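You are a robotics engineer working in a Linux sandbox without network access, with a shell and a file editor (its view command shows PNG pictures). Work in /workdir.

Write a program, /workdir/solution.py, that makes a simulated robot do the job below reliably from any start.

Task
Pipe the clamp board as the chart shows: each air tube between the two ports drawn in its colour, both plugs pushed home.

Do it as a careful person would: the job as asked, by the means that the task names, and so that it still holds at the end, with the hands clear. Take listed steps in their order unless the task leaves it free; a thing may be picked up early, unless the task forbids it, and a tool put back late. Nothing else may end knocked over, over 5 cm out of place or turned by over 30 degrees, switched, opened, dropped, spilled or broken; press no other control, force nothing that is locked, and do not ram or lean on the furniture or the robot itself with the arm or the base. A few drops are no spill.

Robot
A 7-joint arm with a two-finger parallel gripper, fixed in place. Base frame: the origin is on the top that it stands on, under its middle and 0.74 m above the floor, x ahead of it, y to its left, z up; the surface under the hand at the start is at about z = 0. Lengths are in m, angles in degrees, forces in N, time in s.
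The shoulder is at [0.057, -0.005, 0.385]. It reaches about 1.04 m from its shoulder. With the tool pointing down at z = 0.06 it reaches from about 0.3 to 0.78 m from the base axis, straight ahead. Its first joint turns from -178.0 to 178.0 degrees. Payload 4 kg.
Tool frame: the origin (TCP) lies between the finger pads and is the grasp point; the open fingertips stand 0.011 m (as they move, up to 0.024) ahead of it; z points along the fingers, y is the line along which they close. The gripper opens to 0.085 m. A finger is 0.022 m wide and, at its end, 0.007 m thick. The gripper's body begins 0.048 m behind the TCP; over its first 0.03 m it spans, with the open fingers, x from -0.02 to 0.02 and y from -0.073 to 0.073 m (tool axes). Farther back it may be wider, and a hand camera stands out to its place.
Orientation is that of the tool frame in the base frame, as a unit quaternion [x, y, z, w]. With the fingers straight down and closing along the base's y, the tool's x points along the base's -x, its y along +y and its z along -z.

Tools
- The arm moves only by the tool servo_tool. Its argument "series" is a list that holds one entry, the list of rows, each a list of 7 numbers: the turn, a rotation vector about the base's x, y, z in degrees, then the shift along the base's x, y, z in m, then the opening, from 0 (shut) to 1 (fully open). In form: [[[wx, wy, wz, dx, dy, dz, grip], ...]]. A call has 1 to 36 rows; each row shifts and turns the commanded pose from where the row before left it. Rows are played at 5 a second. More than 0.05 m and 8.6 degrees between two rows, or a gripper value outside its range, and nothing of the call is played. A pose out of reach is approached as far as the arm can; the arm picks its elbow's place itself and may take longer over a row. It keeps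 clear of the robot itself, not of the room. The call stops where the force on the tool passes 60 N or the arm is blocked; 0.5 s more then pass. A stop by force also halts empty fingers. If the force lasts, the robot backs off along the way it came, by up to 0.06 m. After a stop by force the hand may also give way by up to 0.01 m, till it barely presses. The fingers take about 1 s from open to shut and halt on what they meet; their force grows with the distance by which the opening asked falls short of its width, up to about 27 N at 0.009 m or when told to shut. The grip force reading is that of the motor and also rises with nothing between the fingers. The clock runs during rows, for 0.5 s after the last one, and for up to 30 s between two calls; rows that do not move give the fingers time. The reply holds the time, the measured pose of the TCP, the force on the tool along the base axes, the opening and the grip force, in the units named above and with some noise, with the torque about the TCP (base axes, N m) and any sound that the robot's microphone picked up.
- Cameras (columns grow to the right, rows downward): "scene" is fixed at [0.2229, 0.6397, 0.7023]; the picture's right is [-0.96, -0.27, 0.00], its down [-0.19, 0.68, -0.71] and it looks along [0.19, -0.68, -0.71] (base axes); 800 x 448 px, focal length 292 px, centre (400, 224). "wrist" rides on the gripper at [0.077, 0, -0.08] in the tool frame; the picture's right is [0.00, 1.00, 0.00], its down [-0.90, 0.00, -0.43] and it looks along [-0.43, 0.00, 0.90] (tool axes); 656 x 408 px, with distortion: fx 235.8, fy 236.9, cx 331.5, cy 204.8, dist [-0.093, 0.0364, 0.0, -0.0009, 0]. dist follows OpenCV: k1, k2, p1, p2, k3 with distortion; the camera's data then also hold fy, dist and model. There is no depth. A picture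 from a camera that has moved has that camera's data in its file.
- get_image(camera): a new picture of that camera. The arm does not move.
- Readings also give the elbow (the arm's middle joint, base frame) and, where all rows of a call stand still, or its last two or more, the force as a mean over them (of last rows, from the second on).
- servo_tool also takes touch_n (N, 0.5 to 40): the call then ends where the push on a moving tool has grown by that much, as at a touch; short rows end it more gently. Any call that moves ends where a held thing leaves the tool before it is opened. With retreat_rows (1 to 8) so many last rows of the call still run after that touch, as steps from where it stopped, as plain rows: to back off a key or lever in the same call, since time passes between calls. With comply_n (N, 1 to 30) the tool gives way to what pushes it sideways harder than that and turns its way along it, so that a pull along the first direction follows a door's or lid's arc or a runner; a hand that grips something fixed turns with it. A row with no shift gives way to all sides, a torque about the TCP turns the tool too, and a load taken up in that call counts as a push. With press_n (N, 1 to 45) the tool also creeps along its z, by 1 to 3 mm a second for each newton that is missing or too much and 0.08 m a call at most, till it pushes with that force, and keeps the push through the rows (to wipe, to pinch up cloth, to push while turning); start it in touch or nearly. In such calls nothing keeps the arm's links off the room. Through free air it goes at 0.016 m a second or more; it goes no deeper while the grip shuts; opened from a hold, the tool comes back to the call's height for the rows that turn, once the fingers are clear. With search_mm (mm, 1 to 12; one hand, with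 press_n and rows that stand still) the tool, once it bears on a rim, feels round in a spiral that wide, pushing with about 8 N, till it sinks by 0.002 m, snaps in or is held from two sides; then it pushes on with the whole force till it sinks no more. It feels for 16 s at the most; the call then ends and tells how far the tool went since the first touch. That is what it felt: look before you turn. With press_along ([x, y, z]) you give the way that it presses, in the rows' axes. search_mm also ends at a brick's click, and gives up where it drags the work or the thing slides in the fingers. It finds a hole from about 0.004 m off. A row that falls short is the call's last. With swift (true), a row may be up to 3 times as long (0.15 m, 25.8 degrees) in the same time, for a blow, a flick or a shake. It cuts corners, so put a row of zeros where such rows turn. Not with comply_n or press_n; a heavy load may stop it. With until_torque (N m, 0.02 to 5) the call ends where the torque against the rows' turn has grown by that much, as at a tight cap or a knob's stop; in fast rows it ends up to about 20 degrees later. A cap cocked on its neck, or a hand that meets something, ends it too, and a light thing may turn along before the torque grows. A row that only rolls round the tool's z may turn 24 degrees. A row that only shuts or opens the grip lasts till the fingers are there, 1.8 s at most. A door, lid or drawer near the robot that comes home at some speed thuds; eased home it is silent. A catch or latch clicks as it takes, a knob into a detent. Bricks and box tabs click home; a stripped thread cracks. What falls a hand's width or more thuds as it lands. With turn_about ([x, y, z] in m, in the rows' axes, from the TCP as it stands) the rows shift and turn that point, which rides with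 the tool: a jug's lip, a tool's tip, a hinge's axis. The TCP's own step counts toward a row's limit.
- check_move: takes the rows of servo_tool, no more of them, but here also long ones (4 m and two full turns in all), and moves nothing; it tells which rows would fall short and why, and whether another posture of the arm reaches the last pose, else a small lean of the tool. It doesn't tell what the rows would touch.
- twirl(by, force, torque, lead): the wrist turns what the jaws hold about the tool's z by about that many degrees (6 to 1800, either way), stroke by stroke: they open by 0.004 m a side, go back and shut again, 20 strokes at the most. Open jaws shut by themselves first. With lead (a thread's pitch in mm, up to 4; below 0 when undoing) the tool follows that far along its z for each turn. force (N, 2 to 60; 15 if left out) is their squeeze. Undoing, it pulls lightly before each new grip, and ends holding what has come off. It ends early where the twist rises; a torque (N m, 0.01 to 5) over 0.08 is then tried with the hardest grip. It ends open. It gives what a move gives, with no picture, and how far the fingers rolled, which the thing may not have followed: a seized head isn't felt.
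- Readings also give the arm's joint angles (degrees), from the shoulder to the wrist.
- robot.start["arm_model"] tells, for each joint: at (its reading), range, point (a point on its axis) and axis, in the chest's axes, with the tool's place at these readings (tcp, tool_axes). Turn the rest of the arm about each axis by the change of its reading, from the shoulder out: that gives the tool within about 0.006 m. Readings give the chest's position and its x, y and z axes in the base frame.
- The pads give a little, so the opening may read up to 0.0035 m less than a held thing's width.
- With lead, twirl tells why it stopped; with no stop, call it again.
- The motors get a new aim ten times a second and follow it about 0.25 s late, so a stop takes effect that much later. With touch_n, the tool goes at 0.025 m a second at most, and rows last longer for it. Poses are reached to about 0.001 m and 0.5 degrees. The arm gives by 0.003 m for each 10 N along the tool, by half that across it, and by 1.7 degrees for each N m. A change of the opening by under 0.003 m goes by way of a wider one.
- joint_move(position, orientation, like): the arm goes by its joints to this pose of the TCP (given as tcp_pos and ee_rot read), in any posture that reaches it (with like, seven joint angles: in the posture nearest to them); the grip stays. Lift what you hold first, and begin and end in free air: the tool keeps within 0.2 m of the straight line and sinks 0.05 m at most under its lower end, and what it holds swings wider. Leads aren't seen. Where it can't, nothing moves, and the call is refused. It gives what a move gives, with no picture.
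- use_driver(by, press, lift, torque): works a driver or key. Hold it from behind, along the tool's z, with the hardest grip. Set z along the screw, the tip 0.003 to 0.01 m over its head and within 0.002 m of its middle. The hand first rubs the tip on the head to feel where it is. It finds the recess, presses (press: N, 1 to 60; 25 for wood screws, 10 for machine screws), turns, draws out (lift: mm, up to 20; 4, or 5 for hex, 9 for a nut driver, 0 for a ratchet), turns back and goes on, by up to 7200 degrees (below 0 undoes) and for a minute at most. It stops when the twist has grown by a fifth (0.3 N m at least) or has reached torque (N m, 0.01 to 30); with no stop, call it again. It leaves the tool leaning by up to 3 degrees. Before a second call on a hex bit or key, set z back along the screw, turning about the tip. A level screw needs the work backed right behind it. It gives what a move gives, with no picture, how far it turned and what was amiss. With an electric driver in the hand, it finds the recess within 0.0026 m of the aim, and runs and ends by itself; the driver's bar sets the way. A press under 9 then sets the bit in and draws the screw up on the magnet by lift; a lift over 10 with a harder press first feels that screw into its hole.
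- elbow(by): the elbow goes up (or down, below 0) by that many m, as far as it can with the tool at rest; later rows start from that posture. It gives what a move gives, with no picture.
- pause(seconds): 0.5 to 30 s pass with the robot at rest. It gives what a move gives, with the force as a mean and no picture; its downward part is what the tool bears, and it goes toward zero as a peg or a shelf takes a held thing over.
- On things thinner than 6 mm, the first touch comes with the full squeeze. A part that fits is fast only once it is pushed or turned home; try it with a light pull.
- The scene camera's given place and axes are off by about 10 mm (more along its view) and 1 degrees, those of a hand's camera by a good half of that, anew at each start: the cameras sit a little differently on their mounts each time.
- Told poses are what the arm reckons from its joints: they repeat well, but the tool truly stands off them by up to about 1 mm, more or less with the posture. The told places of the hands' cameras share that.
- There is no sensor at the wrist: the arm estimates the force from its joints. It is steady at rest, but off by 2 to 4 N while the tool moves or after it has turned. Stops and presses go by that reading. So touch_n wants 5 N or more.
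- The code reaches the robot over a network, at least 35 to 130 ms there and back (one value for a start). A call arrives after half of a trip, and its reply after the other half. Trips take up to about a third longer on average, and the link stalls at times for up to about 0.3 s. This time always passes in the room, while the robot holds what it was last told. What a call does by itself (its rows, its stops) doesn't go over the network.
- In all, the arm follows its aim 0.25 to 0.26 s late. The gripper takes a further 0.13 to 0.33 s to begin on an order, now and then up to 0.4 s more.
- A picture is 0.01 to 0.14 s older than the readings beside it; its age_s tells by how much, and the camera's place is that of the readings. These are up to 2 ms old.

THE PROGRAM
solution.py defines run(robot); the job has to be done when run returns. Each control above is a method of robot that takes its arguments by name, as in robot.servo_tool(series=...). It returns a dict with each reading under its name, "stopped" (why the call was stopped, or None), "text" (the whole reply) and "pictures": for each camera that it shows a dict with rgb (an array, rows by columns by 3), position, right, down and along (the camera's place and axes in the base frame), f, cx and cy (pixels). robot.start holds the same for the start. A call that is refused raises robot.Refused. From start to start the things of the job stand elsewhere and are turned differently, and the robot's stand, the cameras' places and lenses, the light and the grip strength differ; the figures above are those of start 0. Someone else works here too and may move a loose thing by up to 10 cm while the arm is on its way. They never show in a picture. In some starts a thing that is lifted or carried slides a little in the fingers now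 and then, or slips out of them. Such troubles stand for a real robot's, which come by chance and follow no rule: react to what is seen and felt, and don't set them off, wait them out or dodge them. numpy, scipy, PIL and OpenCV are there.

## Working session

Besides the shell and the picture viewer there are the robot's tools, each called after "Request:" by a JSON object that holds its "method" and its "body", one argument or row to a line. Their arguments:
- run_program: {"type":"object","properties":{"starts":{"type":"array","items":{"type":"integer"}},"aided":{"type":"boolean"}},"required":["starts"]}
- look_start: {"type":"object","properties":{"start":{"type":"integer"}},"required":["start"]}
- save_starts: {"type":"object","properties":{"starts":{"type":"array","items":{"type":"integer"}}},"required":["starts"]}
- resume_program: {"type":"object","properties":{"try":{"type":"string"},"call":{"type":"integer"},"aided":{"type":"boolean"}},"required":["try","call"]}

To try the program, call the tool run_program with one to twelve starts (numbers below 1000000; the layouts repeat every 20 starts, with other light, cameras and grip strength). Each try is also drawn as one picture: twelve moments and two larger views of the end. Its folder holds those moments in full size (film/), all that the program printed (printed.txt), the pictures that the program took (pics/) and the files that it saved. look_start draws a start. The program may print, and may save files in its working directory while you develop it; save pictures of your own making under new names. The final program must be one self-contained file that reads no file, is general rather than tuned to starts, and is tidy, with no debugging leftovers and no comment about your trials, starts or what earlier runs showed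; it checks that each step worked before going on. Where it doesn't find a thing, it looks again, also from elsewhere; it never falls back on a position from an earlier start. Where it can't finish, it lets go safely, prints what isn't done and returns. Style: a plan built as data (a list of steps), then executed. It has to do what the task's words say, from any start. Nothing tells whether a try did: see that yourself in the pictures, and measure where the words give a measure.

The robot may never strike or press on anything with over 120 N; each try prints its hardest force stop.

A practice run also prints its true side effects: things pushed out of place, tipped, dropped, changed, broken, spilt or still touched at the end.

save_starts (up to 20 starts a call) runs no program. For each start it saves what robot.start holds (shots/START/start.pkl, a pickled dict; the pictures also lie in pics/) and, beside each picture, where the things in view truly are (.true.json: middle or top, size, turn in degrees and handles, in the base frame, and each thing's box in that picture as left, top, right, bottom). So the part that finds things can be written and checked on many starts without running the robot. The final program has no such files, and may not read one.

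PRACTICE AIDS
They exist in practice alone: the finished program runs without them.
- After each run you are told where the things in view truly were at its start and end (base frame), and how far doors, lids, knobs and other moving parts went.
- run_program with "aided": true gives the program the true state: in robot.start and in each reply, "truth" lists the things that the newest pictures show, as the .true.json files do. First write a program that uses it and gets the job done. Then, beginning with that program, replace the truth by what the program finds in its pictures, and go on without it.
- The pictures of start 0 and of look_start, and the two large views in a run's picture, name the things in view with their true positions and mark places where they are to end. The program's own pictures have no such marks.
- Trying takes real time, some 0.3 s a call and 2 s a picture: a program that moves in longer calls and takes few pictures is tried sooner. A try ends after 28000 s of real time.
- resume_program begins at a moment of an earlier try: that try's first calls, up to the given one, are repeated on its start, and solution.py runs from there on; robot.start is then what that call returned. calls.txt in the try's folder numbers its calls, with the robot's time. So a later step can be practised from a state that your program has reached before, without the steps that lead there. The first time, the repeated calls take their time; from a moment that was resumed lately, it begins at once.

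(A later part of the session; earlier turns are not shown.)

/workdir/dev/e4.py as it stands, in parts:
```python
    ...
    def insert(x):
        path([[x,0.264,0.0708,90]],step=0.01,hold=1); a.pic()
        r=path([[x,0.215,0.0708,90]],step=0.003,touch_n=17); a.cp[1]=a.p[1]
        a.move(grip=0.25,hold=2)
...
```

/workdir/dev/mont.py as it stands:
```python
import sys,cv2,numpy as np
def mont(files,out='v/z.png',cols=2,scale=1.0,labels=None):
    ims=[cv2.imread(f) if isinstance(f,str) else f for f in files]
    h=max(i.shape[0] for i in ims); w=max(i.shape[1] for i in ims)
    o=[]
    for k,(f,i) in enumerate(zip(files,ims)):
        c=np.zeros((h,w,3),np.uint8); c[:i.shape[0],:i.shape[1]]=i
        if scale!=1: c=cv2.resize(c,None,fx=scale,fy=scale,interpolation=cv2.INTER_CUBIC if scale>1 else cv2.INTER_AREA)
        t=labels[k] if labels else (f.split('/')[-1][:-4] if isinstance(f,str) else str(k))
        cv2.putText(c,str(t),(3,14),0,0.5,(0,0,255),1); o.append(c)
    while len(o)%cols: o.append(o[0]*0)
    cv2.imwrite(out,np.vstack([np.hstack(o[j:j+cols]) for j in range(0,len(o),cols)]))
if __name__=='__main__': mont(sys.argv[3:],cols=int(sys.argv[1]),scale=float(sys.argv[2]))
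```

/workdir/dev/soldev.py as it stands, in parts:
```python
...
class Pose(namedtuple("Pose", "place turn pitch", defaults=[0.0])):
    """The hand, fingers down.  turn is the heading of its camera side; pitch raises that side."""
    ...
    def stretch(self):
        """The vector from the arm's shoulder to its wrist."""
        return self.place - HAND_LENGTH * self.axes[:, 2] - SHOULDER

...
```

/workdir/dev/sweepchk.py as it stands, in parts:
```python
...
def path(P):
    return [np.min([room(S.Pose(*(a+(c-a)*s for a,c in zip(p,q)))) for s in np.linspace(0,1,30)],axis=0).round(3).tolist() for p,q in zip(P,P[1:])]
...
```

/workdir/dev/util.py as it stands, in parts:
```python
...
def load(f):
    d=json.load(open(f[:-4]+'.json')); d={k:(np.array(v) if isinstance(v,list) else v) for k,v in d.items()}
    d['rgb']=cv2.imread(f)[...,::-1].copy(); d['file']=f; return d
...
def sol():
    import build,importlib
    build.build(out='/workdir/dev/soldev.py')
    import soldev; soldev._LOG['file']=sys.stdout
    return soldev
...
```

```bash
cd /workdir; cat src/i_fitter.py src/j_plan.py; cat dev/build.py dev/rep.py dev/off.py dev/cover2.py
```

```text
# ---------------------------------------------------------------- plugging in

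class Fitter:
    """Takes plugs by their sleeves and pushes them into the ports."""

    HOME = 0.001  # a plug that stands out by less than this is home

    def __init__(self, bench, sorter):
        self.bench, self.sorter, self.board, self.arm = bench, sorter, bench.board, bench.arm

    def is_home(self, number):
        return self.bench.gaps.get(number, 1) < self.HOME

    def plug_in(self, colour, number):
        bench, board, arm = self.bench, self.board, self.arm
        u = PORT_SPACING[number]
        LOG("PLUG IN", colour, number)
        arm.grip = AJAR
        if number in bench.gaps:
            self.inspect([number])
        if number in bench.gaps:
            plug, path = Plug(board.ports[number] + bench.gaps[number] * board.out, -board.out), []
        elif bench.ports_used(colour):
            plug, path = self.second_plug(colour), [bench.facing_board(u, 0.06, 0.1)]
        else:
            plug = self.first_plug(colour)
            path = [bench.facing_board(u - 0.04 * share, 0.05 + 0.05 * share, 0.095, 75 * share)
                    for share in np.linspace(1, 0, 16)]
        held = self.take(plug)
        trail = [arm.pose.shifted(0.002 * UP), arm.pose.at_height(0.1), *path]
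        if path:
            arm.move(*trail, step=0.02)
            if not self.enter(colour, number, held):
                arm.move(*trail[::-1], step=0.02)
                raise Trouble("the plug did not find the bore")
        self.push_home()
        LOG("depth", self.depth(number, held), "end")
        arm.set_grip(AJAR)
        bench.let_go()
        self.inspect([number])
        if not self.is_home(number):
            raise Trouble("the plug is not home")

    def hand_on(self, plug):
        pose = Pose(plug.behind(0.0175), wrap(heading(-plug.way), self.board.angle + 80),
                    -np.degrees(np.arcsin(plug.way[2])))
        return pose.by([0, 0, FINGER_LENGTH - SLEEVE_RADIUS])

    def can_take(self, tube, plug):
        pose = self.hand_on(plug)
        return (room_for(pose, self.board) > 0.004 and finger_room(pose, self.bench.around(tube)) > 0.005
                and self.board.local(plug.front)[1] < self.board.table_depth - 0.008)

    def tube(self, colour):
        if colour not in self.bench.tubes:
            raise Trouble("the tube is not to be seen")
        return self.bench.tubes[colour]

    def first_plug(self, colour):
        self.sorter.lay_ready(colour)
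        tube = self.tube(colour)
        if not self.can_take(tube, tube.plugs()[1]):
            raise Trouble("there is no room to take the plug")
        return self.look_closely(tube, tube.plugs()[1])

    def second_plug(self, colour):
        """The free plug of a tube that has one end in; its tail is swept round if it lies badly."""
        port = self.board.ports[self.bench.ports_used(colour)[0]]
        for last_bearing in (138, 148, 130, None):
            self.bench.survey()
            tube = self.tube(colour)
            plug = max(tube.plugs(), key=lambda end: np.linalg.norm(end.front - port))
            LOG("tail", colour, self.board.local(plug.front), heading(plug.way), tube.length)
            if self.can_take(tube, plug) and plug.way @ self.board.along < 0:
                return self.look_closely(tube, plug)
            if last_bearing:
                self.sweep(tube, port, last_bearing)
        raise Trouble("there is no room to take the plug")

    def sweep(self, tube, port, last_bearing):
        """Bends a tube's tail round its port toward the board's near end, with the shut fingers."""
        board = self.board
        radius = min(0.225, board.table_depth - 0.025)
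        met = tube.points[np.abs(np.linalg.norm((tube.points - port)[:, :2], axis=1) - radius).argmin()]
        first_bearing = wrap(heading(met - port) - board.angle, 90) - 13
        poses = []
        for bearing in [*np.linspace(first_bearing, max(last_bearing, first_bearing + 20), 6), last_bearing - 8]:
            point = port + radius * level(board.angle + bearing) - (PORT_HEIGHT - 0.001) * UP
            stretch = (point - SHOULDER)[:2]
            lean = np.clip((np.linalg.norm(stretch) + 0.03 - REACH[1]) / (HAND_LENGTH + FINGER_LENGTH), 0, 0.7)
            poses.append(Pose(point, heading(stretch), np.degrees(np.arcsin(lean))).by([-0.011, 0, FINGER_LENGTH]))
        if min(room_for(pose, board) for pose in poses) < 0.004:
            raise Trouble("the tube's tail is out of reach")
        self.bench.rake(poses)

    def look_closely(self, tube, plug):
        """Measures a plug in three close views."""
        bench, board, colour = self.bench, self.board, tube.colour
        over = self.hand_on(plug).at_height(0.115)
        side = over.axes[:, 1] * np.sign(over.axes[:, 1] @ board.out)
        views = [bench.look_from(over.shifted(shift * side)) for shift in (0.055, 0.0)][::-1]
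        near = find_tubes(views[0], board, [colour]).get(colour)
        ends = [end for end in near.plugs() if np.linalg.norm(end.front - plug.front) < 0.04] if near else []
        if not ends:
            raise Trouble("the plug is not where it was")
        plug = fit_plug(views, colour, raise_plug(views, colour, ends[0]))[0]
        if room_for(self.hand_on(plug), board) < 0.003:
            raise Trouble("there is no room to take the plug")
        self.arm.move(self.hand_on(plug).shifted(0.03 * UP), wait=1)
        plug, wrong = fit_plug(views + [bench.camera.look()], colour, plug)
        LOG("plug", colour, board.local(plug.front), plug.way, wrong)
        if wrong > 0.05:
            raise Trouble("the plug is not seen clearly")
        height = board.local(plug.behind(0.0175))[2]
        if height < SLEEVE_RADIUS + 0.002:
            plug = plug.changed(np.array([0, 0, SLEEVE_RADIUS - height, 0, 0]))
        return plug

    def take(self, plug):
        """Grips a plug by its sleeve and gives its pose in tool axes."""
        arm, flat = self.arm, np.array([1, 0, 1])
        self.bench.grip_at(self.hand_on(plug), 0.008)
        return Plug((plug.front - arm.pose.place) @ arm.axes * flat, unit(plug.way @ arm.axes * flat))

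    def at_depth(self, number, held, depth):
        """The pose that has the held plug's tip so deep in a port."""
        pose = Pose(self.board.ports[number] - depth * self.board.out, self.board.angle + 90)
        return pose.by(held.behind(-STEM_LENGTH))

    def depth(self, number, held):
        return (self.at_depth(number, held, 0).place - self.arm.pose.place) @ self.board.out

    def enter(self, colour, number, held):
        """Sets the held plug's tip into a bore, feeling round for it if need be; tells whether it went in."""
        arm, before = self.arm, self.at_depth(number, held, -0.006)
        arm.move(before, step=0.015, wait=1)
        arm.settle(before)
        place, axes = arm.pose.place, arm.axes  #DEV
        seen, wrong = fit_plug([self.bench.camera.look()], colour, Plug(place + axes @ held.front, axes @ held.way), (100, 100, 1e5, 2, 1e4))  #DEV
        LOG("in hand", (seen.front - place) @ axes - held.front, seen.way @ axes, wrong)
        arm.push(self.at_depth(number, held, 0.008), 15)
        LOG("depth", self.depth(number, held))
        if self.depth(number, held) < 0.002:
            reply = arm.play([[0] * 6] * 3, press_n=10, press_along=[float(x) for x in -self.board.out], search_mm=5)
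            LOG("search", self.depth(number, held), reply["text"][-400:])
        if self.depth(number, held) < 0.002:
            arm.move(self.at_depth(number, held, -0.02), step=0.005)
            return False
        return True

    def push_home(self):
        """Pushes twice, to snap the plug in and to set it against its stop; harder if no snap was heard."""
        def push(force):
            return self.arm.push(self.arm.pose.shifted(-0.0014 * force * self.board.out), force)

        if "snap" not in push(17) + push(17):
            LOG("nosnap")
            push(25)

    def inspect(self, numbers):
        """Measures how far the plugs of these ports stand out, if they are there."""
        bench, out = self.bench, self.board.out
        view = bench.look_from(bench.facing_board(PORT_SPACING[numbers].mean(), 0.0175, 0.125))
        for colour, own in bench.chart.items():
            for number in set(own) & set(numbers):
                port = self.board.ports[number]
                plug, wrong = fit_plug([view], colour, Plug(port + 0.002 * out, -out), (100, 3000, 1e5, 100, 1e4), 0.0)
                LOG("inspect", colour, number, (plug.front - port) @ self.board.axes, wrong)
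                if wrong < 0.15:
                    bench.gaps[number] = (plug.front - port) @ out
                else:
                    bench.gaps.pop(number, None)

    def check(self):
        for numbers in ([0, 1], [2, 3, 4, 5], [6, 7], [8, 9]):
            self.inspect(numbers)


# ---------------------------------------------------------------- the plan

Step = namedtuple("Step", "name action arguments tries")


def carry_out(bench, step):
    """Tries a step until it works; tells whether it did."""
    for _ in range(step.tries):
        try:
            step.action(*step.arguments)
            return True
        except Trouble as trouble:
            print(f"{step.name}: {trouble}.")
            LOG("TROUBLE", step.name, trouble)
        try:
            bench.let_go()
        except Trouble as trouble:
            print(f"Letting go: {trouble}.")
    return False


def plan_piping(bench, sorter, fitter):
    """The steps that are still to do."""
    plugs = [Step(f"Plugging the {colour} tube into port {number + 1}", fitter.plug_in, (colour, number), 6)
             for colour, numbers in bench.chart.items() for number in numbers if not fitter.is_home(number)]
    if not plugs:
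        return []
    return [Step("Laying out the tubes", sorter.lay_out, (), 2), *plugs, Step("Checking the plugs", fitter.check, (), 2)]


def run(robot):
    bench = Bench(robot)
    preparation = [Step("Finding the board", bench.locate_board, (), 3), Step("Reading the chart", bench.study_chart, (), 2)]
    if not all(carry_out(bench, step) for step in preparation):
        print("Not done: no tube is plugged in.")
        return
    sorter = Sorter(bench)
    fitter = Fitter(bench, sorter)
    for _ in range(2):
        for step in plan_piping(bench, sorter, fitter):
            carry_out(bench, step)
    carry_out(bench, Step("Standing clear", bench.travel, (bench.facing_board(0.2, 0.1, 0.3),), 2))
    missing = [f"{colour} tube at port {number + 1}" for colour, numbers in bench.chart.items()
               for number in numbers if not fitter.is_home(number)]
    print(f"Not done: {', '.join(missing)}." if missing else "All tubes are plugged in as the chart shows.")
import glob,sys,re
def build(final=False,extra=None,out='/workdir/solution.py'):
    s=''.join(open(f).read() for f in sorted(glob.glob('/workdir/src/[a-y]_*.py')))
    if final:
        s=''.join(l for l in s.splitlines(True) if not l.lstrip().startswith('LOG(') and not l.rstrip().endswith('#DEV'))
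    else:
        s+='''

np.set_printoptions(suppress=True, linewidth=220, precision=4)
_LOG = {"file": None, "t": 0}
def LOG(*a):
    import sys
    a = [round(float(x), 4) if isinstance(x, (float, np.floating)) else x for x in a]
    if _LOG["file"] is None:
        _LOG["file"] = open("log.txt", "a")
    print("%6.1f" % _LOG["t"], *a, file=_LOG["file"], flush=True)
'''
        if extra: s+='\n\n'+open('/workdir/dev/restore.py').read()+'\n\n'+open(extra).read()
    open(out,'w').write(s)
if __name__=='__main__':
    build(final='final' in sys.argv, extra=next((a for a in sys.argv[1:] if a.endswith('.py')),None))
import sys,re,glob,numpy as np
sys.path.insert(0,'/workdir/dev')
from util import truth
np.set_printoptions(suppress=True,precision=3,linewidth=200)
for r in sorted(glob.glob(f'/workdir/runs/{sys.argv[1]}_*')):
    s=int(r.split('start')[1]); L=open(r+'/log.txt').read().splitlines()
    last={}; mv=[]; T=truth(s)
    for c in ('red','orange','yellow','green','blue'):
        m=[t['centre'][:2] for t in T if t['name']==c+' air tube']
        if m: last[c]=np.array(m[0])-[.26,.23]
    for l in L:
        m=re.search(r'option (\w+) len (\S+) \[(.*?)\]',l)
        if m and float(m[2])>.38:
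            p=np.array(m[3].split(),float)[2:4]
            if m[1] in last and np.linalg.norm(p-last[m[1]])>.015: mv.append((l.split()[0],m[1],np.round(p-last[m[1]],3).tolist()))
            last[m[1]]=p
        m=re.search(r' (move|free) (\w+)',l)
        if m: last.pop(m[2],None)
        if ' rake ' in l or 'PLUG IN' in l: last={}
    n=lambda k:sum(k in l for l in L)
    ih=np.array([re.search(r'\[(.*?)\]',l)[1].split() for l in L if 'in hand' in l],float).reshape(-1,3)*1000
    tv=[float(re.search(r'\[(.*?)\]',l)[1].split()[1]) for l in L if ' tail ' in l and '[' in l]
    d1=[float(l.split()[2]) for l in L if ' depth ' in l and len(l.split())==3]
    d2=[float(l.split()[2]) for l in L if ' depth ' in l and len(l.split())>3]
    F=max(np.linalg.norm(eval(re.search(r'F (\[.*?\])',l)[1])) for l in L if '      at' in l)
    print(s,'moves',n(' move ')-n('a move'),'rake',n(' rake '),'free',n(' free '),'slip',n('TROUBLE') and sum('left the tool' in l and 'TROUBLE' in l for l in L),'trouble',n('TROUBLE'),'search',n(' search '),'nosnap',sum(' depth ' in l and 'None' in l for l in L),
      'inhand',len(ih) and (round(float(ih[:,0].min()),1),round(float(ih[:,0].max()),1)),'tailv',tv and (min(tv),max(tv)),'d1',d1 and min(d1),'d2',d2 and (min(d2),max(d2)),'F',round(F),mv or '')
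import sys; sys.path.insert(0,'/workdir/dev')
from util import *
import re,time
S=sol()
def bench_for(run,k=0,seated=()):
    L=open(f'/workdir/runs/{run}/log.txt').read()
    g=np.array(re.search(r"calibrate.*\[(.*)\]", L).group(1).split(), float)
    B=S.Bench.__new__(S.Bench); B.camera=cam=S.Camera(None); cam.mount=g[:6]; B.board=b=S.Board(g[6:9],np.degrees(g[9])); b.table_depth=.26; b.table_start=-.428
    P=pics(run); v=S.View([p for p in P if p['position'][2]>.5][0],cam); st=np.arange(-.15,.15,.005); cam.balance(v,S.grid(np.array([.44,.32,0]),S.level(0),st,S.level(90),st))
    B.chart={'yellow': [9, 7], 'red': [8, 4], 'green': [6, 5], 'blue': [3, 1], 'orange': [2, 0]}; B.gaps={n:0 for n in seated}
    B.arm=type('A',(),{'pose':S.Pose(np.zeros(3),0)})()
    sv=[p for p in P if abs(p['position'][2]-.32)<.01 and int(p['file'].split('/')[-1].split('_')[0])>=k][:2]; B.views=[S.View(p,cam) for p in sv]
    import itertools; it=itertools.cycle(B.views); B.look_from=lambda pose: next(it)
    return B
if __name__=='__main__':
    for a in sys.argv[1:]:
        run,k=a.split(':'); B=bench_for(run,int(k)); so=S.Sorter(B); t=time.time(); m=so.next_move([])
        print(run,m and (m.colour,m.action.__name__),round(time.time()-t,1))
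        for c,tb in B.tubes.items():
            if so.best_hold(tb,so.crossing(tb)) is None:
                r=so.best_rake(tb); print('   rake',c,r and [r.cost]+[(B.board.local(p.place),round(p.turn),p.pitch) for p in r.arguments[0]])
import sys; sys.path.insert(0,'/workdir/dev')
from off import *
B=bench_for('016_start34'); so=S.Sorter(B); B.loops=np.empty((0,3)); rng=np.random.default_rng(int(sys.argv[1])); n=0; bad=[]; kinds={}
while n<300:
    near=rng.random()<.4
    m=np.array([rng.uniform(.14,.37) if near else rng.uniform(.59,.8),rng.choice([rng.uniform(.195,.26),rng.uniform(.42,.46)],p=[.8,.2]),.004]); a=rng.uniform(-33,33)
    d=S.level(a); A=np.array([m-.197*d+.004*S.level(a+90),m,m+.197*d+.004*S.level(a+90)])
    if A[:,1].max()>.47 or any(.16<p[0]<.785 and p[1]<.214 or p[0]<.135 and p[1]<.23 for p in A[[0,2]]): continue
    pts=S.respace(A,.004); L=B.board.local(pts)
    n+=1; t=S.Tube('blue',pts[(L[:,1]>-.02)|(L[:,1]>-.05)&((L[:,0]>.56)|(L[:,0]<-.04))],None); B.tubes={'blue':t}
    mv=so.move_for(t,so.lanes['blue'],0); k=mv and mv.action.__name__; kinds[k]=kinds.get(k,0)+1
    if mv is None: bad.append(L[[0,50,-1],:2].ravel())
print(kinds); print(np.array(bad).round(3))
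```

```bash
cd /workdir; cat src/b_camera.py src/c_board.py src/d_tubes.py src/e_plug.py
```

```text
# ---------------------------------------------------------------- pictures

class Camera:
    """The hand camera, with its colour cast and the error of its mount."""

    def __init__(self, robot):
        self.robot = robot
        self.mount = np.zeros(6)
        self.gains = np.ones(3, np.float32)

    def look(self):
        return View(self.robot.get_image(camera="wrist")["pictures"]["wrist"], self)

    def balance(self, view, table_points):
        """Takes the colour of the bare table for grey."""
        colours = view.sample(view.raw, table_points).reshape(-1, 3)
        grey = np.median(colours[colours.min(axis=1) > 50], axis=0)
        self.gains = (grey.mean() / grey).astype(np.float32)
        view.develop()


class View:
    """One picture of the hand camera and where it was taken from."""

    def __init__(self, picture, camera):
        self.camera = camera
        self.raw = np.asarray(picture["rgb"], np.float32)
        self.told_place = np.array(picture["position"], float)
        self.told_axes = np.array([picture["right"], picture["down"], picture["along"]], float).T
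        self.focal = np.array([picture["f"], picture.get("fy", picture["f"])], float)
        self.centre = np.array([picture["cx"], picture["cy"]], float)
        self.dist = np.array(picture.get("dist", np.zeros(5)), float)
        self.develop()

    def develop(self):
        """Works out how strongly each pixel shows each tube's colour, from 0 to about 0.6."""
        self.rgb = self.raw * self.camera.gains
        r, g, b = cv2.split(cv2.GaussianBlur(self.rgb, (0, 0), 0.6))
        warm, cool = r - (g + b) / 2, 0.866 * (g - b)
        self.saturation = np.hypot(warm, cool) / np.maximum(np.maximum(r, g), np.maximum(b, 60))
        hue = np.degrees(np.arctan2(cool, warm))
        offs = [np.abs(wrap(hue - own)) for own in HUES.values()]
        least = np.minimum(np.minimum.reduce(offs), 20)
        self.tints = {colour: self.saturation * (off <= least) for colour, off in zip(HUES, offs)}

    def pose(self):
        mount = self.camera.mount
        return (self.told_place + self.told_axes @ mount[:3],
                self.told_axes @ Rotation.from_rotvec(mount[3:]).as_matrix())

    def project(self, points):
        place, axes = self.pose()
        seen = (points - place) @ axes
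        depth = np.maximum(seen[..., 2], 1e-3)
        x, y = np.clip(seen[..., 0] / depth, -3, 3), np.clip(seen[..., 1] / depth, -3, 3)
        k1, k2, p1, p2, k3 = self.dist
        rr = x * x + y * y
        gain = 1 + rr * (k1 + rr * (k2 + rr * k3))
        bent = np.stack([x * gain + 2 * p1 * x * y + p2 * (rr + 2 * x * x),
                         y * gain + p1 * (rr + 2 * y * y) + 2 * p2 * x * y], axis=-1)
        return self.centre + self.focal * bent

    def rays(self, pixels):
        bent = (np.asarray(pixels, float).reshape(-1, 1, 2) - self.centre) / self.focal
        flat = cv2.undistortPointsIter(bent, np.eye(3), self.dist, None, None,
                                       (cv2.TERM_CRITERIA_COUNT, 20, 0))[:, 0]
        return unit(np.c_[flat, np.ones(len(flat))]) @ self.pose()[1].T

    def shows(self, points, margin=0):
        pixels = self.project(points)
        size = np.array(self.saturation.shape[::-1])
        return np.all((pixels > margin) & (pixels < size - 1 - margin), axis=-1)

    def sample(self, image, points):
        """The image's values where the points fall; zero outside it."""
        pixels = self.project(points).astype(np.float32)
        if pixels.ndim == 2:
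            return cv2.remap(image, pixels[None], None, cv2.INTER_LINEAR)[0]
        return cv2.remap(image, pixels, None, cv2.INTER_LINEAR)


# ---------------------------------------------------------------- the board

class Board:
    """Where the row of ports stands."""

    def __init__(self, origin, angle):
        self.origin, self.angle = np.array(origin, float), angle
        self.table_depth, self.table_start = 0.3, -0.45
        self.along, self.out = level(angle), level(angle + 90)
        self.axes = np.array([self.along, self.out, UP]).T
        self.ports = np.array([self.at(u, 0, PORT_HEIGHT) for u in PORT_SPACING])

    def at(self, u, v, z):
        return self.origin + self.axes @ [u, v, z]

    def local(self, points):
        return (points - self.origin) @ self.axes


def find_board(view):
    """Looks for ten blue collars in a row that are spaced as the ports are."""
    cell = 0.002
    steps = np.arange(-0.7, 0.7, cell)
    corner = np.array([*view.told_place[:2], PORT_HEIGHT])
    plane = grid(corner, level(0), steps, level(90), steps)
    blue = view.sample(view.tints["blue"], plane)
    spots = cv2.GaussianBlur(blue, (0, 0), 1.5) - cv2.GaussianBlur(blue, (0, 0), 5)
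    near = ndimage.maximum_filter(spots, 3)
    peaks = np.argwhere((spots == ndimage.maximum_filter(spots, 7)) & (spots > 0.03))
    shares = PORT_SPACING / PORT_SPACING[-1]
    between = (shares[1:] + shares[:-1]) / 2
    best, best_score = None, 0.03
    for first, last in itertools.permutations(peaks, 2):
        if abs(np.hypot(*(last - first)) * cell / PORT_SPACING[-1] - 1) > 0.07:
            continue
        on = near[tuple(np.rint(first + shares[:, None] * (last - first)).astype(int).T)]
        off = spots[tuple(np.rint(first + between[:, None] * (last - first)).astype(int).T)]
        score = np.sort(on)[:4].mean() - max(off.mean(), 0)
        if score > best_score:
            best, best_score = (plane[tuple(first)], plane[tuple(last)]), score
    if best is None:
        return None
    along = unit(best[1] - best[0])
    return Board((best[0] + best[1] - PORT_SPACING[-1] * along) / 2 - PORT_HEIGHT * UP, heading(along))


def find_bores(view, board, reach):
    """Finds the dark bores in their blue collars, as (port number, pixel)."""
    cell = 0.0003
    ring = np.hypot(*np.mgrid[-20:21, -20:21]) * cell
    collar, bore = (ring > 0.0042) & (ring < 0.0055), (ring > 0.002) & (ring < 0.0038)
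    kernel = collar / collar.sum() - bore / bore.sum()
    steps = np.arange(-reach - 0.006, reach + 0.006, cell)
    offsets = grid(np.zeros(3), board.along, steps, UP, steps)
    blue = view.rgb[..., 2] - 0.5 * view.rgb[..., 0]
    scores = {}
    for number, port in enumerate(board.ports):
        sight = view.pose()[0] - port
        if np.linalg.norm(sight) < 0.26 and unit(sight) @ board.out > 0.45 and view.shows(port, 15):
            score = cv2.filter2D(view.sample(blue, port + offsets), -1, kernel)
            scores[number] = score * (np.linalg.norm(offsets, axis=-1) < reach)
    if not scores:
        return []
    total = sum(ndimage.maximum_filter(np.maximum(score, 0) ** 2, 7) for score in scores.values())
    total = cv2.GaussianBlur(total, (0, 0), 3)
    common = offsets[np.unravel_index(total.argmax(), total.shape)]
    found = []
    for number, score in scores.items():
        score = score * (np.linalg.norm(offsets - common, axis=-1) < 0.004)
        if score.max() > 15:
            offset = offsets[np.unravel_index(score.argmax(), score.shape)]
            found.append((number, view.project(board.ports[number] + offset)))
    return found


def calibrate(camera, views, board):
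    """Fits the camera's mount and the board's pose to the bores in the views."""
    def errors(guess):
        camera.mount = guess[:6]
        ports = Board(guess[6:9], np.degrees(guess[9])).ports
        misses = [view.project(ports[number]) - pixel for view, number, pixel in sightings]
        return np.concatenate(misses + [guess[:3] * 40, guess[3:6] * 20])

    guess = np.r_[camera.mount, board.origin, np.radians(board.angle)]
    for reach in (0.022, 0.008, 0.003):
        sightings = [(view, *bore) for view in views for bore in find_bores(view, board, reach)]
        fit = least_squares(errors, guess, loss="soft_l1", f_scale=0.3, x_scale=0.005)
        guess = fit.x
        camera.mount = guess[:6]
        board = Board(guess[6:9], np.degrees(guess[9]))
    good = np.sum(np.linalg.norm(fit.fun[:-6].reshape(-1, 2), axis=1) < 0.8)
    LOG("calibrate", len(sightings), good, np.median(abs(fit.fun[:-6])), guess)
    if good < 16:
        camera.mount = np.zeros(6)
        raise Trouble("the ports' bores were not seen clearly")
    return board


def read_chart(view, board):
    """Reads the row of coloured dots on the chart, as {colour: its two port numbers}."""
    cell = 0.001
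    slope = unit(0.2 * UP - 0.13 * board.out)
    sheet = grid(board.at(0, -0.08, 0.116), board.along, np.arange(0.015, 0.425, cell),
                 slope, np.arange(0, 0.25, cell))
    dots = []
    for colour in HUES:
        tint = cv2.GaussianBlur(view.sample(view.tints[colour], sheet), (0, 0), 3.5)
        for _ in range(2):
            row, column = np.unravel_index(tint.argmax(), tint.shape)
            dots.append((column * cell, row * cell, colour))
            cv2.circle(tint, (int(column), int(row)), 18, 0, -1)
    dots.sort()
    places = np.array([dot[:2] for dot in dots])
    line = np.polyfit(PORT_SPACING, places, 1)
    if np.abs(np.outer(PORT_SPACING, line[0]) + line[1] - places).max() > 0.008:
        return None
    return {colour: [n for n, dot in enumerate(dots) if dot[2] == colour] for colour in HUES}


def table_edge(view, start, way, width):
    """How far the table reaches in that way, along a strip of that width."""
    outs = np.arange(0.1, 0.4, 0.002)
    strip = grid(start, np.cross(way, UP), np.arange(-width / 2, width / 2, 0.005), way, outs)
    bare = ndimage.median_filter(view.sample(view.rgb, strip), (21, 1, 1))
    shade = np.log(np.median(bare, axis=1) + 5)
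    change = np.linalg.norm(shade[4:] - shade[:-4], axis=1)
    edges = np.flatnonzero((change > 0.15) & (change == ndimage.maximum_filter(change, 7)))
    return outs[edges[0] + 2] if len(edges) else outs[-1]


# ---------------------------------------------------------------- tubes

class Tube:
    """A tube's middle line, as if it lay on the table, from its near end to its far end."""

    STEP = 0.004

    def __init__(self, colour, points, view):
        self.colour, self.points, self.view = colour, points, view
        self.length = self.STEP * (len(points) - 1)
        self.tangents = unit(ndimage.gaussian_filter1d(np.gradient(points, axis=0), 2.5, axis=0))
        stem = np.arange(1, 4)[:, None] * self.STEP
        self.outline = np.vstack([points[0] - stem * self.tangents[2], points,
                                  points[-1] + stem * self.tangents[-3]])

    def plugs(self):
        return [Plug(self.points[end], unit(self.points[end] - self.points[inner])) for end, inner in ((0, 7), (-1, -8))]

    def distance(self, points):
        return cKDTree(self.outline[:, :2]).query(points[..., :2])[0]

    def hidden_by(self, other):
        """The length over which the other tube's colour shows on this one's line."""
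        line = respace(self.outline, 0.001)
        shown = self.view.sample(self.view.tints[other.colour], line) > 0.2
        return 0.001 * np.sum(shown & (other.distance(line) < 0.008))

    def lies_under(self, other):
        return self.hidden_by(other) > other.hidden_by(self) + 0.0015


def respace(points, step):
    run = np.r_[0, np.cumsum(np.linalg.norm(np.diff(points, axis=0), axis=1))]
    marks = np.linspace(0, run[-1], max(2, round(run[-1] / step) + 1))
    return np.array([np.interp(marks, run, column) for column in points.T]).T


def trace(points):
    """The longest smooth line through a cloud of points, bridging short gaps."""
    cells, member = np.unique(np.rint(points / 0.004), axis=0, return_inverse=True)
    weight = np.bincount(member.ravel())
    nodes = np.array([np.bincount(member.ravel(), column) for column in points.T]).T / weight[:, None]
    tree = cKDTree(nodes)
    links = tree.sparse_distance_matrix(tree, 0.07).tocsr()
    links.data *= 1 + links.data / 0.03
    group = csgraph.connected_components(links)[1]
    start = np.flatnonzero(group == np.bincount(group, weight).argmax())[0]
    for _ in range(2):
        way, before = csgraph.dijkstra(links, indices=start, return_predecessors=True)
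        start = np.where(np.isfinite(way), way, -1).argmax()
    chain = [start]
    while before[chain[-1]] >= 0:
        chain.append(before[chain[-1]])
    line = respace(nodes[chain], Tube.STEP)
    if len(line) < 15:
        return None
    around = cKDTree(points).query_ball_point(line, 0.009)
    middle = np.array([points[near].mean(axis=0) for near in around if len(near) > 8])
    if len(middle) < 12:
        return None
    middle = ndimage.gaussian_filter1d(respace(middle[1:-1], Tube.STEP), 1.2, axis=0, mode="nearest")
    ends = []
    for last, inner in ((middle[0], middle[min(5, len(middle) - 1)]), (middle[-1], middle[-6:][0])):
        way = unit(last - inner)
        near = points[np.linalg.norm(points - last, axis=1) < 0.02]
        ends.append(last + way * np.max((near - last) @ way, initial=1e-4))
    return respace(np.vstack([ends[0], middle, ends[1]]), Tube.STEP)


def find_colours(view, board, colours, height):
    """For each colour, the places at that height in front of the board where the view shows it."""
    cell = 0.0015
    plane = grid(board.at(0, 0, height), board.along, np.arange(board.table_start + 0.01, 0.85, cell),
                 board.out, np.arange(PLATE_FACE, board.table_depth - 0.002, cell))
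    eye = view.pose()[0]
    sight = board.local(plane + (eye - plane) * (0.042 - height) / (eye[2] - height))
    behind_ports = (sight[..., 1] < 0.004) & (sight[..., 0] > -0.04) & (sight[..., 0] < 0.56)
    plain = ndimage.grey_opening(view.sample(view.saturation, plane), 21) < 0.15
    found = {}
    for colour in colours:
        mask = (view.sample(view.tints[colour], plane) > 0.24) & plain & ~behind_ports
        patches = ndimage.label(mask)[0]
        found[colour] = plane[mask & (np.bincount(patches.ravel())[patches] > 30)]
    return found


def find_tubes(view, board, colours):
    """Traces the tubes that the view shows in front of the board."""
    tubes = {}
    for colour, points in find_colours(view, board, colours, 0.004).items():
        line = trace(points) if len(points) else None
        if line is not None and len(line) > 12:
            tubes[colour] = Tube(colour, line[::1 if (line[-1] - line[0]) @ board.along > 0 else -1], view)
    return tubes


# ---------------------------------------------------------------- plugs

class Plug(namedtuple("Plug", "front way")):
    """The middle of a sleeve's front face and the way that its stem points."""

    def behind(self, length):
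        return self.front - np.multiply.outer(length, self.way)

    def changed(self, change):
        """Shifted along itself, sideways and upward, then swung sideways and upward."""
        side = unit(np.cross(UP, self.way))
        axes = np.array([self.way, side, np.cross(self.way, side)])
        return Plug(self.front + change[:3] @ axes, unit(self.way + change[3:5] @ axes[1:]))

    def pass_by(self, eye, rays):
        """For each sight line: by how much it misses the plug, and how far behind its front."""
        start = eye - self.front
        back, slope = -start @ self.way, -rays @ self.way
        across, drift = start + back * self.way, rays + slope[:, None] * self.way
        nearest = -drift @ across / np.maximum(np.sum(drift ** 2, axis=1), 1e-6)
        depth = nearest[:, None] + np.linspace(-0.006, 0.006, 13)
        behind = back + depth * slope[:, None]
        radius = np.interp(behind, [SLEEVE_LENGTH, SLEEVE_LENGTH + 0.004], [SLEEVE_RADIUS, TUBE_RADIUS])
        aside = np.linalg.norm(across + depth[..., None] * drift[:, None], axis=-1)
        return np.maximum(aside - radius, -behind).min(axis=1), behind[:, 6]


class Silhouette:
    """The pixels of one view round a plug, and which of them have its colour."""

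    def __init__(self, view, colour, plug, ahead=0.007):
        ends = view.project(plug.behind(np.array([-0.01, 0.05])))
        height, width = view.saturation.shape
        low = np.clip(ends.min(axis=0) - 22, 0, [width - 2, height - 2]).astype(int)
        high = np.clip(ends.max(axis=0) + 22, low + 1, [width, height]).astype(int)
        pixels = np.mgrid[low[0]:high[0], low[1]:high[1]].reshape(2, -1).T
        self.eye, rays = view.pose()[0], view.rays(pixels)
        miss, behind = plug.pass_by(self.eye, rays)
        own = ndimage.grey_closing(view.tints[colour], 4)[pixels[:, 1], pixels[:, 0]]
        foreign = ndimage.grey_opening(view.saturation - view.tints[colour], 3) > 0.25
        foreign = ndimage.binary_dilation(foreign)[pixels[:, 1], pixels[:, 0]]
        keep = (miss < 0.005) & (behind > -ahead) & (behind < 0.043) & ~foreign
        full = max(np.percentile(own[keep], 80), 0.35) if keep.any() else 1.0
        self.rays, self.filled = rays[keep], np.clip((own[keep] / full - 0.25) / 0.5, 0, 1)

    def errors(self, plug, blur, swell=0.0):
        miss = plug.pass_by(self.eye, self.rays)[0]
        return 0.5 - 0.5 * np.tanh((miss - swell) / blur) - self.filled


def fit_plug(views, colour, plug, stiffness=(100, 100, 300, 2, 10), ahead=0.007):
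    """Fits a plug to its outlines in the views; also gives the worst view's share of wrong pixels."""
    for blur in (0.0012, 0.0005):
        outlines = [Silhouette(view, colour, plug, ahead) for view in views]

        def errors(change):
            return np.concatenate([outline.errors(plug.changed(change), blur, change[5]) for outline in outlines]
                                  + [change * [*stiffness, 3000]])

        change = least_squares(errors, np.zeros(6), x_scale=[1e-3, 1e-3, 1e-3, 0.05, 0.05, 1e-3],
                               ftol=1e-3, max_nfev=15).x
        plug = plug.changed(change)
    swell = np.clip(change[5], -0.0007, 0.0007)
    return plug, max(np.mean(np.abs(outline.errors(plug, blur, swell)) > 0.6) if len(outline.rays) > 100 else 1.0
                     for outline in outlines)


def raise_plug(views, colour, plug):
    """Slides a plug along the first view's sight lines to where the other views see it too."""
    eye = views[0].pose()[0]
    front, rear = plug.behind(np.array([0.0, 0.03]))
    spots = np.r_[np.arange(0.002, 0.04, 0.004), -0.006, -0.01]
    weights = np.where(spots > 0, 1.0, -1.0)
    tints = [cv2.GaussianBlur(view.tints[colour], (0, 0), 2) for view in views]
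    options = []
    for rise, tilt in itertools.product(np.arange(0, 0.06, 0.002), np.arange(-0.009, 0.016, 0.003)):
        ends = [end + (eye - end) * lift / (eye - end)[2] for end, lift in ((front, rise), (rear, rise + tilt))]
        options.append(Plug(ends[0], unit(ends[0] - ends[1])))
    lines = np.array([option.behind(spots) for option in options])
    return options[np.argmax(sum(view.sample(tint, lines) @ weights for view, tint in zip(views, tints)))]
```

```bash
cd /workdir; cat dev/util.py | head -50; cat > dev/elb.py <<'E'
import sys,re,glob; sys.path.insert(0,'/workdir/dev')
from util import *
S=sol()
rows=[]
for r in sorted(sum([glob.glob(f'/workdir/runs/{n}_*') for n in sys.argv[1:]],[])):
    for l in open(r+'/log.txt'):
        m=re.search(r'^\s*(\S+)\s+at \[(.*?)\] (\S+) (\S+) F .* elbow \[(.*?)\] J \[(.*?)\]',l)
        if m:
            p=S.Pose(np.array(m[2].split(),float),float(m[3]),float(m[4])); e=eval(m[5]); J=eval(m[6])
            rows.append((r.split('/')[-1],float(m[1]),np.linalg.norm(p.stretch),np.linalg.norm(p.stretch[:2]),p,e,J))
rows2=[x for x in rows if x[1]>25]
print(len(rows2))
print('smallest stretch')
for x in sorted(rows2,key=lambda x:x[2])[:25]: print(x[0],x[1],round(x[2],3),round(x[3],3),x[4].place,x[4].turn,x[4].pitch,x[5],x[6])
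print('largest J3')
seen={}
for x in sorted(rows2,key=lambda x:-abs(x[6][2])):
    if x[0] in seen: continue
    seen[x[0]]=1; print(x[0],x[1],round(x[2],3),round(x[3],3),x[4].place,x[4].turn,x[4].pitch,x[5],x[6])
E
python3 dev/elb.py 026 030
```

```text
import json,glob,os,sys,numpy as np,cv2,pickle
sys.path.insert(0,'/workdir/dev'); sys.path.insert(0,'/workdir')
from mont import mont
np.set_printoptions(suppress=True,linewidth=200,precision=4)
def load(f):
    d=json.load(open(f[:-4]+'.json')); d={k:(np.array(v) if isinstance(v,list) else v) for k,v in d.items()}
    d['rgb']=cv2.imread(f)[...,::-1].copy(); d['file']=f; return d
def pics(run,cam='wrist'):
    return [load(f) for f in sorted(glob.glob(f'/workdir/runs/{run}/pics/*_{cam}.png'))]
def truth(s): return json.load(open(f'/workdir/shots/{s%20}/pics/000_scene.true.json'))['things']
S7=[1,2,4,5,9,11,12,14,15,17]
def sol():
    import build,importlib
    build.build(out='/workdir/dev/soldev.py')
    import soldev; soldev._LOG['file']=sys.stdout
    return soldev
COL={'red':(0,0,255),'orange':(0,140,255),'yellow':(0,220,220),'green':(0,160,0),'blue':(255,60,0)}
def draw(v,tubes,k=1):
    im=cv2.resize(np.clip(v.rgb,0,255).astype('u1')[...,::-1],None,fx=k,fy=k,interpolation=cv2.INTER_CUBIC)
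    for t in tubes.values():
        uv=((v.project(t.points)+.5)*k-.5)
        cv2.polylines(im,[np.rint(uv*16).astype('i4')],False,(0,0,0),1,cv2.LINE_AA,4)
        for e in uv[[0,-1]]: cv2.circle(im,tuple(np.rint(e).astype(int).tolist()),5,COL[t.colour],1)
    return im
def surveys(run,lo=0,hi=9999,which=None,cols=4,scale=0.75):
    P=[p for p in pics(run) if abs(p['position'][2]-0.32)<0.01 and lo<=int(p['file'].split('/')[-1].split('_')[0])<=hi and (which is None or (p['position'][0]>0.45)==which)]
    mont([p['rgb'][:300,:,::-1] for p in P],cols=cols,scale=scale,labels=[p['file'].split('/')[-1].split('_')[0] for p in P])
9760
smallest stretch
030_start37 511.2 0.235 0.234 [0.1847 0.3747 0.1202] 90.5 34.9 (0.4651, 0.084, 0.4611) (13, 80, -74, 145, -46, -63, 98)
030_start37 508.2 0.237 0.228 [0.1828 0.3679 0.0644] 90.1 34.5 (0.4692, 0.0968, 0.3999) (15, 89, -64, 145, -32, -67, 96)
030_start37 506.3 0.238 0.229 [0.1816 0.369  0.0651] 90.6 34.6 (0.4692, 0.0968, 0.3999) (14, 89, -64, 145, -33, -67, 96)
030_start37 509.8 0.24 0.234 [0.1845 0.3745 0.0783] 90.5 34.9 (0.4672, 0.1019, 0.4182) (15, 86, -66, 145, -35, -67, 96)
030_start37 753.3 0.24 0.24 [0.2105 0.3648 0.1201] 90.2 35.2 (0.394, 0.1091, 0.6161) (19, 57, -45, 144, -16, -39, 66)
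030_start37 750.2 0.249 0.239 [0.2101 0.3646 0.0629] 90.2 35.2 (0.4301, 0.132, 0.5349) (21, 70, -40, 143, -10, -48, 68)
030_start37 751.9 0.249 0.24 [0.2104 0.3646 0.0628] 90.2 35.2 (0.4301, 0.132, 0.5349) (21, 70, -40, 143, -10, -48, 68)
030_start37 563.9 0.257 0.256 [0.2348 0.3656 0.1195] 89.9 35.0 (0.4071, 0.074, 0.6118) (13, 58, -48, 141, -20, -33, 73)
030_start37 512.5 0.257 0.233 [0.1834 0.3747 0.24  ] 90.5 35.1 (0.4109, 0.0179, 0.6159) (5, 58, -91, 141, -76, -48, 109)
030_start37 504.5 0.257 0.235 [0.1789 0.3784 0.0269] 90.6 34.7 (0.4209, 0.1919, 0.4839) (29, 77, -38, 142, -9, -56, 65)
030_start37 498.6 0.259 0.258 [0.1786 0.3588 0.0922] 90.3 24.7 (0.3399, 0.183, 0.6398) (34, 53, -39, 141, -30, -33, 65)
030_start97 246.6 0.261 0.26 [0.1173 0.254  0.0971] 143.2 0.1 (0.126, 0.2439, 0.7208) (76, 37, -1, 142, 23, 2, 44)
030_start37 258.7 0.262 0.261 [0.1148 0.2557 0.0974] 143.1 0.1 (0.1271, 0.2442, 0.7209) (76, 37, -2, 141, 29, 2, 36)
030_start37 754.6 0.263 0.24 [0.2101 0.3646 0.24  ] 89.9 34.9 (0.254, 0.0222, 0.758) (9, 28, -56, 140, -28, -8, 64)
030_start37 560.6 0.265 0.256 [0.235  0.366  0.0641] 89.9 35.2 (0.4411, 0.0969, 0.534) (15, 70, -43, 140, -13, -43, 75)
026_start77 231.7 0.265 0.264 [0.1107 0.2596 0.1006] 143.2 0.3 (0.121, 0.241, 0.724) (77, 36, -2, 141, 26, 2, 39)
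030_start37 562.5 0.265 0.256 [0.2352 0.3661 0.064 ] 89.9 35.2 (0.4411, 0.0969, 0.534) (15, 70, -43, 140, -13, -43, 75)
030_start37 501.4 0.267 0.25 [0.1786 0.3982 0.0367] 90.0 35.1 (0.4099, 0.2031, 0.503) (31, 74, -39, 140, -12, -54, 64)
030_start37 500.4 0.267 0.25 [0.1797 0.3978 0.0369] 90.0 35.1 (0.4099, 0.2009, 0.503) (31, 74, -39, 140, -12, -54, 64)
030_start37 748.8 0.269 0.248 [0.21   0.376  0.0268] 90.2 35.2 (0.4393, 0.1499, 0.4911) (22, 76, -38, 139, -7, -50, 68)
030_start37 496.9 0.271 0.26 [0.1799 0.3592 0.1798] 89.7 24.4 (0.2319, 0.119, 0.7498) (36, 30, -34, 139, -40, -9, 66)
030_start97 251.0 0.272 0.27 [0.0497 0.2694 0.1122] 143.0 -0.0 (0.0678, 0.235, 0.7341) (89, 34, -3, 140, 16, 7, 35)
030_start37 741.8 0.274 0.274 [0.2103 0.3582 0.0928] 90.2 24.6 (0.35, 0.157, 0.6469) (30, 52, -37, 138, -29, -27, 69)
030_start37 262.9 0.275 0.272 [0.0477 0.2719 0.1121] 143.2 0.0 (0.0741, 0.2359, 0.733) (88, 34, -6, 139, 22, 8, 28)
030_start37 502.7 0.276 0.255 [0.1796 0.4041 0.0274] 90.0 35.2 (0.4099, 0.2072, 0.4941) (32, 76, -39, 138, -12, -54, 64)
largest J3
030_start75 289.1 0.736 0.734 [0.9334 0.2561 0.0892] 25.0 35.1 (0.4671, 0.1058, 0.36) (16, 93, 104, 2, -112, 54, 13)
030_start37 512.5 0.257 0.233 [0.1834 0.3747 0.24  ] 90.5 35.1 (0.4109, 0.0179, 0.6159) (5, 58, -91, 141, -76, -48, 109)
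026_start51 205.3 0.728 0.725 [0.674  0.2532 0.0391] 89.5 -24.9 (0.3929, 0.2569, 0.3701) (39, 91, 65, 17, -44, 93, 65)
026_start43 210.3 0.511 0.484 [0.2324 0.452  0.2399] 2.7 0.1 (0.039, 0.2639, 0.7121) (96, 38, 44, 94, -30, 59, -40)
026_start42 76.8 0.469 0.439 [0.2001 0.4162 0.24  ] -0.9 0.3 (0.026, 0.23, 0.735) (100, 33, 43, 104, -27, 54, -47)
026_start55 186.6 0.469 0.439 [0.2003 0.4158 0.2401] -2.2 0.2 (0.0269, 0.2289, 0.7361) (100, 33, 43, 104, -27, 54, -48)
030_start62 78.9 0.466 0.436 [0.1927 0.4155 0.24  ] -1.5 0.2 (0.0219, 0.2271, 0.7372) (101, 33, 43, 104, -27, 54, -48)
030_start73 93.9 0.472 0.443 [0.2025 0.419  0.2403] -1.4 -0.0 (0.028, 0.232, 0.734) (100, 33, 43, 103, -27, 54, -47)
026_start49 57.0 0.514 0.486 [0.2353 0.4539 0.2408] -2.9 0.3 (0.043, 0.262, 0.713) (95, 38, 42, 94, -29, 59, -47)
026_start53 101.4 0.47 0.44 [0.201  0.4169 0.2398] -1.0 -0.0 (0.0292, 0.2299, 0.7359) (99, 33, 42, 103, -27, 54, -47)
030_start68 77.0 0.471 0.441 [0.2039 0.4171 0.2398] -0.2 0.2 (0.031, 0.2301, 0.736) (99, 33, 42, 103, -26, 54, -46)
030_start97 586.3 0.51 0.482 [0.2347 0.4497 0.2403] -10.8 0.1 (0.0448, 0.2589, 0.7161) (95, 38, 42, 95, -28, 58, -55)
026_start50 84.8 0.471 0.441 [0.2005 0.4182 0.2398] -3.4 -0.0 (0.0312, 0.2289, 0.7371) (99, 33, 41, 103, -26, 54, -50)
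030_start65 63.5 0.511 0.483 [0.2348 0.4511 0.2397] -3.6 0.2 (0.047, 0.26, 0.716) (94, 38, 41, 94, -28, 58, -48)
030_start74 84.3 0.47 0.44 [0.2009 0.4165 0.2399] -0.6 0.0 (0.031, 0.2301, 0.7362) (99, 33, 41, 103, -26, 54, -47)
030_start78 112.1 0.471 0.441 [0.2023 0.4171 0.2403] -0.1 -0.3 (0.033, 0.2301, 0.7362) (98, 33, 41, 103, -27, 54, -46)
030_start79 236.0 0.415 0.38 [0.2503 0.3301 0.2415] 89.8 0.2 (0.233, 0.0929, 0.7571) (30, 28, -41, 112, 24, 48, 6)
026_start40 293.9 0.417 0.383 [0.2502 0.3308 0.2416] 90.3 -0.2 (0.2331, 0.0949, 0.7571) (31, 28, -40, 112, 24, 49, 6)
026_start46 112.7 0.515 0.488 [0.2438 0.4522 0.2406] -2.2 0.2 (0.054, 0.261, 0.715) (93, 38, 40, 94, -28, 59, -46)
026_start47 91.6 0.513 0.486 [0.2345 0.4537 0.2385] -3.0 -0.2 (0.052, 0.2601, 0.7151) (93, 38, 39, 94, -27, 58, -48)
030_start64 252.4 0.416 0.382 [0.249  0.3307 0.241 ] 90.3 -0.2 (0.228, 0.0959, 0.7582) (32, 28, -39, 112, 23, 48, 7)
026_start77 61.8 0.605 0.585 [0.6024 0.3736 0.2401] 13.4 14.9 (0.247, 0.263, 0.655) (56, 50, 38, 71, -29, 54, -4)
026_start41 747.7 0.513 0.512 [0.1634 0.5011 0.1159] -8.7 -0.1 (0.0089, 0.3311, 0.64) (100, 52, 37, 94, -40, 48, -55)
030_start72 716.1 0.508 0.506 [0.1612 0.496  0.1149] -9.6 0.0 (0.0061, 0.33, 0.6399) (100, 52, 37, 95, -40, 48, -56)
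```

```bash
cd /workdir; ls runs/030_start37 | head; cat runs/030_start37/printed.txt; awk '$1>490 && $1<530' runs/030_start37/log.txt | cut -c1-260 | head -40; echo; awk '$1>270 && $1<305' runs/030_start75/log.txt | cut -c1-240; python3 - <<'E'
import json
for t in json.load(open('/workdir/shots/17/pics/000_scene.true.json'))['things']:
    if 'chart' in t['name'] or 'board' in t['name'] or 'stand' in t['name']: print(t)
E
```

```text
calls.txt
film
film.png
log.txt
pics
printed.txt
solution.py
Moving the orange tube: a move stopped: stopped in row 1: the arm was blocked (upper arm on something outside); the commanded pose is now the measured one.
All tubes are plugged in as the chart shows.
 492.6       at [0.6201 0.3305 0.2408] 90.2 -0.2 F [-0.5, -1.3, 0.3] gap 0.0221    elbow [0.3478, 0.192, 0.6241] J [35, 55, 12, 49, -10, 77, 64]
 492.6    option orange len 0.4 [-0.3105  0.1465 -0.1123  0.1684  0.0871  0.1775] cost 13.8518 (1.5, 'rake') []
 492.6 rake [(array([-0.0807,  0.1745,  0.0263]), 90, 35), (array([-0.0807,  0.1475,  0.0268]), 90, 35)]
 496.9       at [0.1799 0.3592 0.1798] 89.7 24.4 F [1.0, -1.8, 0.8] gap 0.0    elbow [0.2319, 0.119, 0.7498] J [36, 30, -34, 139, -40, -9, 66]
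 498.6       at [0.1786 0.3588 0.0922] 90.3 24.7 F [0.7, -1.4, -0.3] gap 0.0    elbow [0.3399, 0.183, 0.6398] J [34, 53, -39, 141, -30, -33, 65]
 500.4       at [0.1797 0.3978 0.0369] 90.0 35.1 F [0.7, -2.6, -0.8] gap 0.0    elbow [0.4099, 0.2009, 0.503] J [31, 74, -39, 140, -12, -54, 64]
 501.4       at [0.1786 0.3982 0.0367] 90.0 35.1 F [0.8, -2.1, -1.2] gap 0.0    elbow [0.4099, 0.2031, 0.503] J [31, 74, -39, 140, -12, -54, 64]
 502.7       at [0.1796 0.4041 0.0274] 90.0 35.2 F [0.8, -0.9, 3.2] gap 0.0   {'touch_n': 12} elbow [0.4099, 0.2072, 0.4941] J [32, 76, -39, 138, -12, -54, 64]
 504.5       at [0.1789 0.3784 0.0269] 90.6 34.7 F [-1.1, 0.3, 0.2] gap 0.0   {'touch_n': 20} elbow [0.4209, 0.1919, 0.4839] J [29, 77, -38, 142, -9, -56, 65]
 506.3       at [0.1816 0.369  0.0651] 90.6 34.6 F [-0.1, -0.8, 0.5] gap 0.0    elbow [0.4692, 0.0968, 0.3999] J [14, 89, -64, 145, -33, -67, 96]
 508.2       at [0.1828 0.3679 0.0644] 90.1 34.5 F [0.2, -0.6, -0.7] gap 0.0221    elbow [0.4692, 0.0968, 0.3999] J [15, 89, -64, 145, -32, -67, 96]
 509.8       at [0.1845 0.3745 0.0783] 90.5 34.9 F [-0.3, 0.9, -1.4] gap 0.0221 stopped in row 1: the arm was blocked (upper arm on something outside); the commanded pose   elbow [0.4672, 0.1019, 0.4182] J [15, 86, -66, 145, -35, -67, 96]
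 509.8 TROUBLE a move stopped: stopped in row 1: the arm was blocked (upper arm on something outside); the commanded pose is now the measured one
 511.2       at [0.1847 0.3747 0.1202] 90.5 34.9 F [-0.3, -0.9, -0.3] gap 0.0221    elbow [0.4651, 0.084, 0.4611] J [13, 80, -74, 145, -46, -63, 98]
 512.5       at [0.1834 0.3747 0.24  ] 90.5 35.1 F [-0.1, 0.2, -0.6] gap 0.0221    elbow [0.4109, 0.0179, 0.6159] J [5, 58, -91, 141, -76, -48, 109]
 518.8       at [0.2496 0.3309 0.2405] 90.0 0.2 F [-0.9, 0.7, -0.6] gap 0.0221   {'like': [60.12251907733021, 30.0, 0.0, 85.0, 0.0, 70.0, 29.947625629176628]} elbow [0.1949, 0.11, 0.7681] J [41, 25, -25, 112, 14, 46, 15]
 519.9       at [0.2506 0.3303 0.2405] 90.0 -0.3 F [-1.5, 0.5, -0.7] gap 0.0221    elbow [0.1971, 0.1111, 0.767] J [41, 25, -25, 112, 14, 46, 16]
 520.8       at [0.2505 0.3302 0.2406] 90.0 -0.3 F [-1.6, 0.6, -0.8] gap 0.0221    elbow [0.1971, 0.1111, 0.767] J [41, 25, -25, 112, 14, 46, 16]
 524.5       at [0.6202 0.3312 0.241 ] 89.8 -0.1 F [-0.3, -0.1, -0.6] gap 0.0221   {'like': [30.5865925110508, 30.0, 0.0, 85.0, 0.0, 70.0, 59.48355219545604]} elbow [0.3488, 0.192, 0.6228] J [35, 55, 11, 49, -9, 77, 64]
 525.5       at [0.62   0.3312 0.2406] 90.3 -0.1 F [-0.1, 0.5, -0.5] gap 0.0221    elbow [0.3488, 0.192, 0.6228] J [34, 55, 11, 49, -9, 77, 64]
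 525.5    option orange len 0.4 [-0.3136  0.1462 -0.1141  0.1518  0.0842  0.1712] cost 14.8518 (1.5, 'rake') []
 525.5 rake [(array([-0.0383,  0.1507,  0.0263]), 90, -35), (array([-0.0383,  0.1692,  0.0263]), 90, -10)]
 529.8       at [0.2212 0.4263 0.18  ] 90.1 -24.2 F [-1.5, 0.9, 0.0] gap 0.0    elbow [0.115, 0.3231, 0.649] J [81, 51, 14, 77, -3, 76, 22]

 270.2       at [0.623  0.302  0.0237] 150.5 -0.0 F [2.0, 0.4, 0.2] gap 0.0223   {'touch_n': 12} elbow [0.4141, 0.1738, 0.532] J [27, 70, -3, 60, 3, 51, 121]
 272.0       at [0.6229 0.3019 0.0236] 150.5 -0.0 F [1.8, 0.0, 0.1] gap 0.0048    elbow [0.4141, 0.1738, 0.532] J [27, 70, -3, 60, 3, 50, 121]
 272.0 free blue [0.773  0.1809 0.0042] 0.1943 True
 287.4       at [0.9214 0.2506 0.0843] 25.4 35.1 F [-0.8, 3.3, -1.9] gap 0.0048   {'touch_n': 20} elbow [0.447, 0.1611, 0.3461] J [24, 94, 100, 22, -116, 58, 28]
 289.1       at [0.9334 0.2561 0.0892] 25.0 35.1 F [-0.4, 0.3, 0.8] gap 0.0048   {'touch_n': 22} elbow [0.4671, 0.1058, 0.36] J [16, 93, 104, 2, -112, 54, 13]
```

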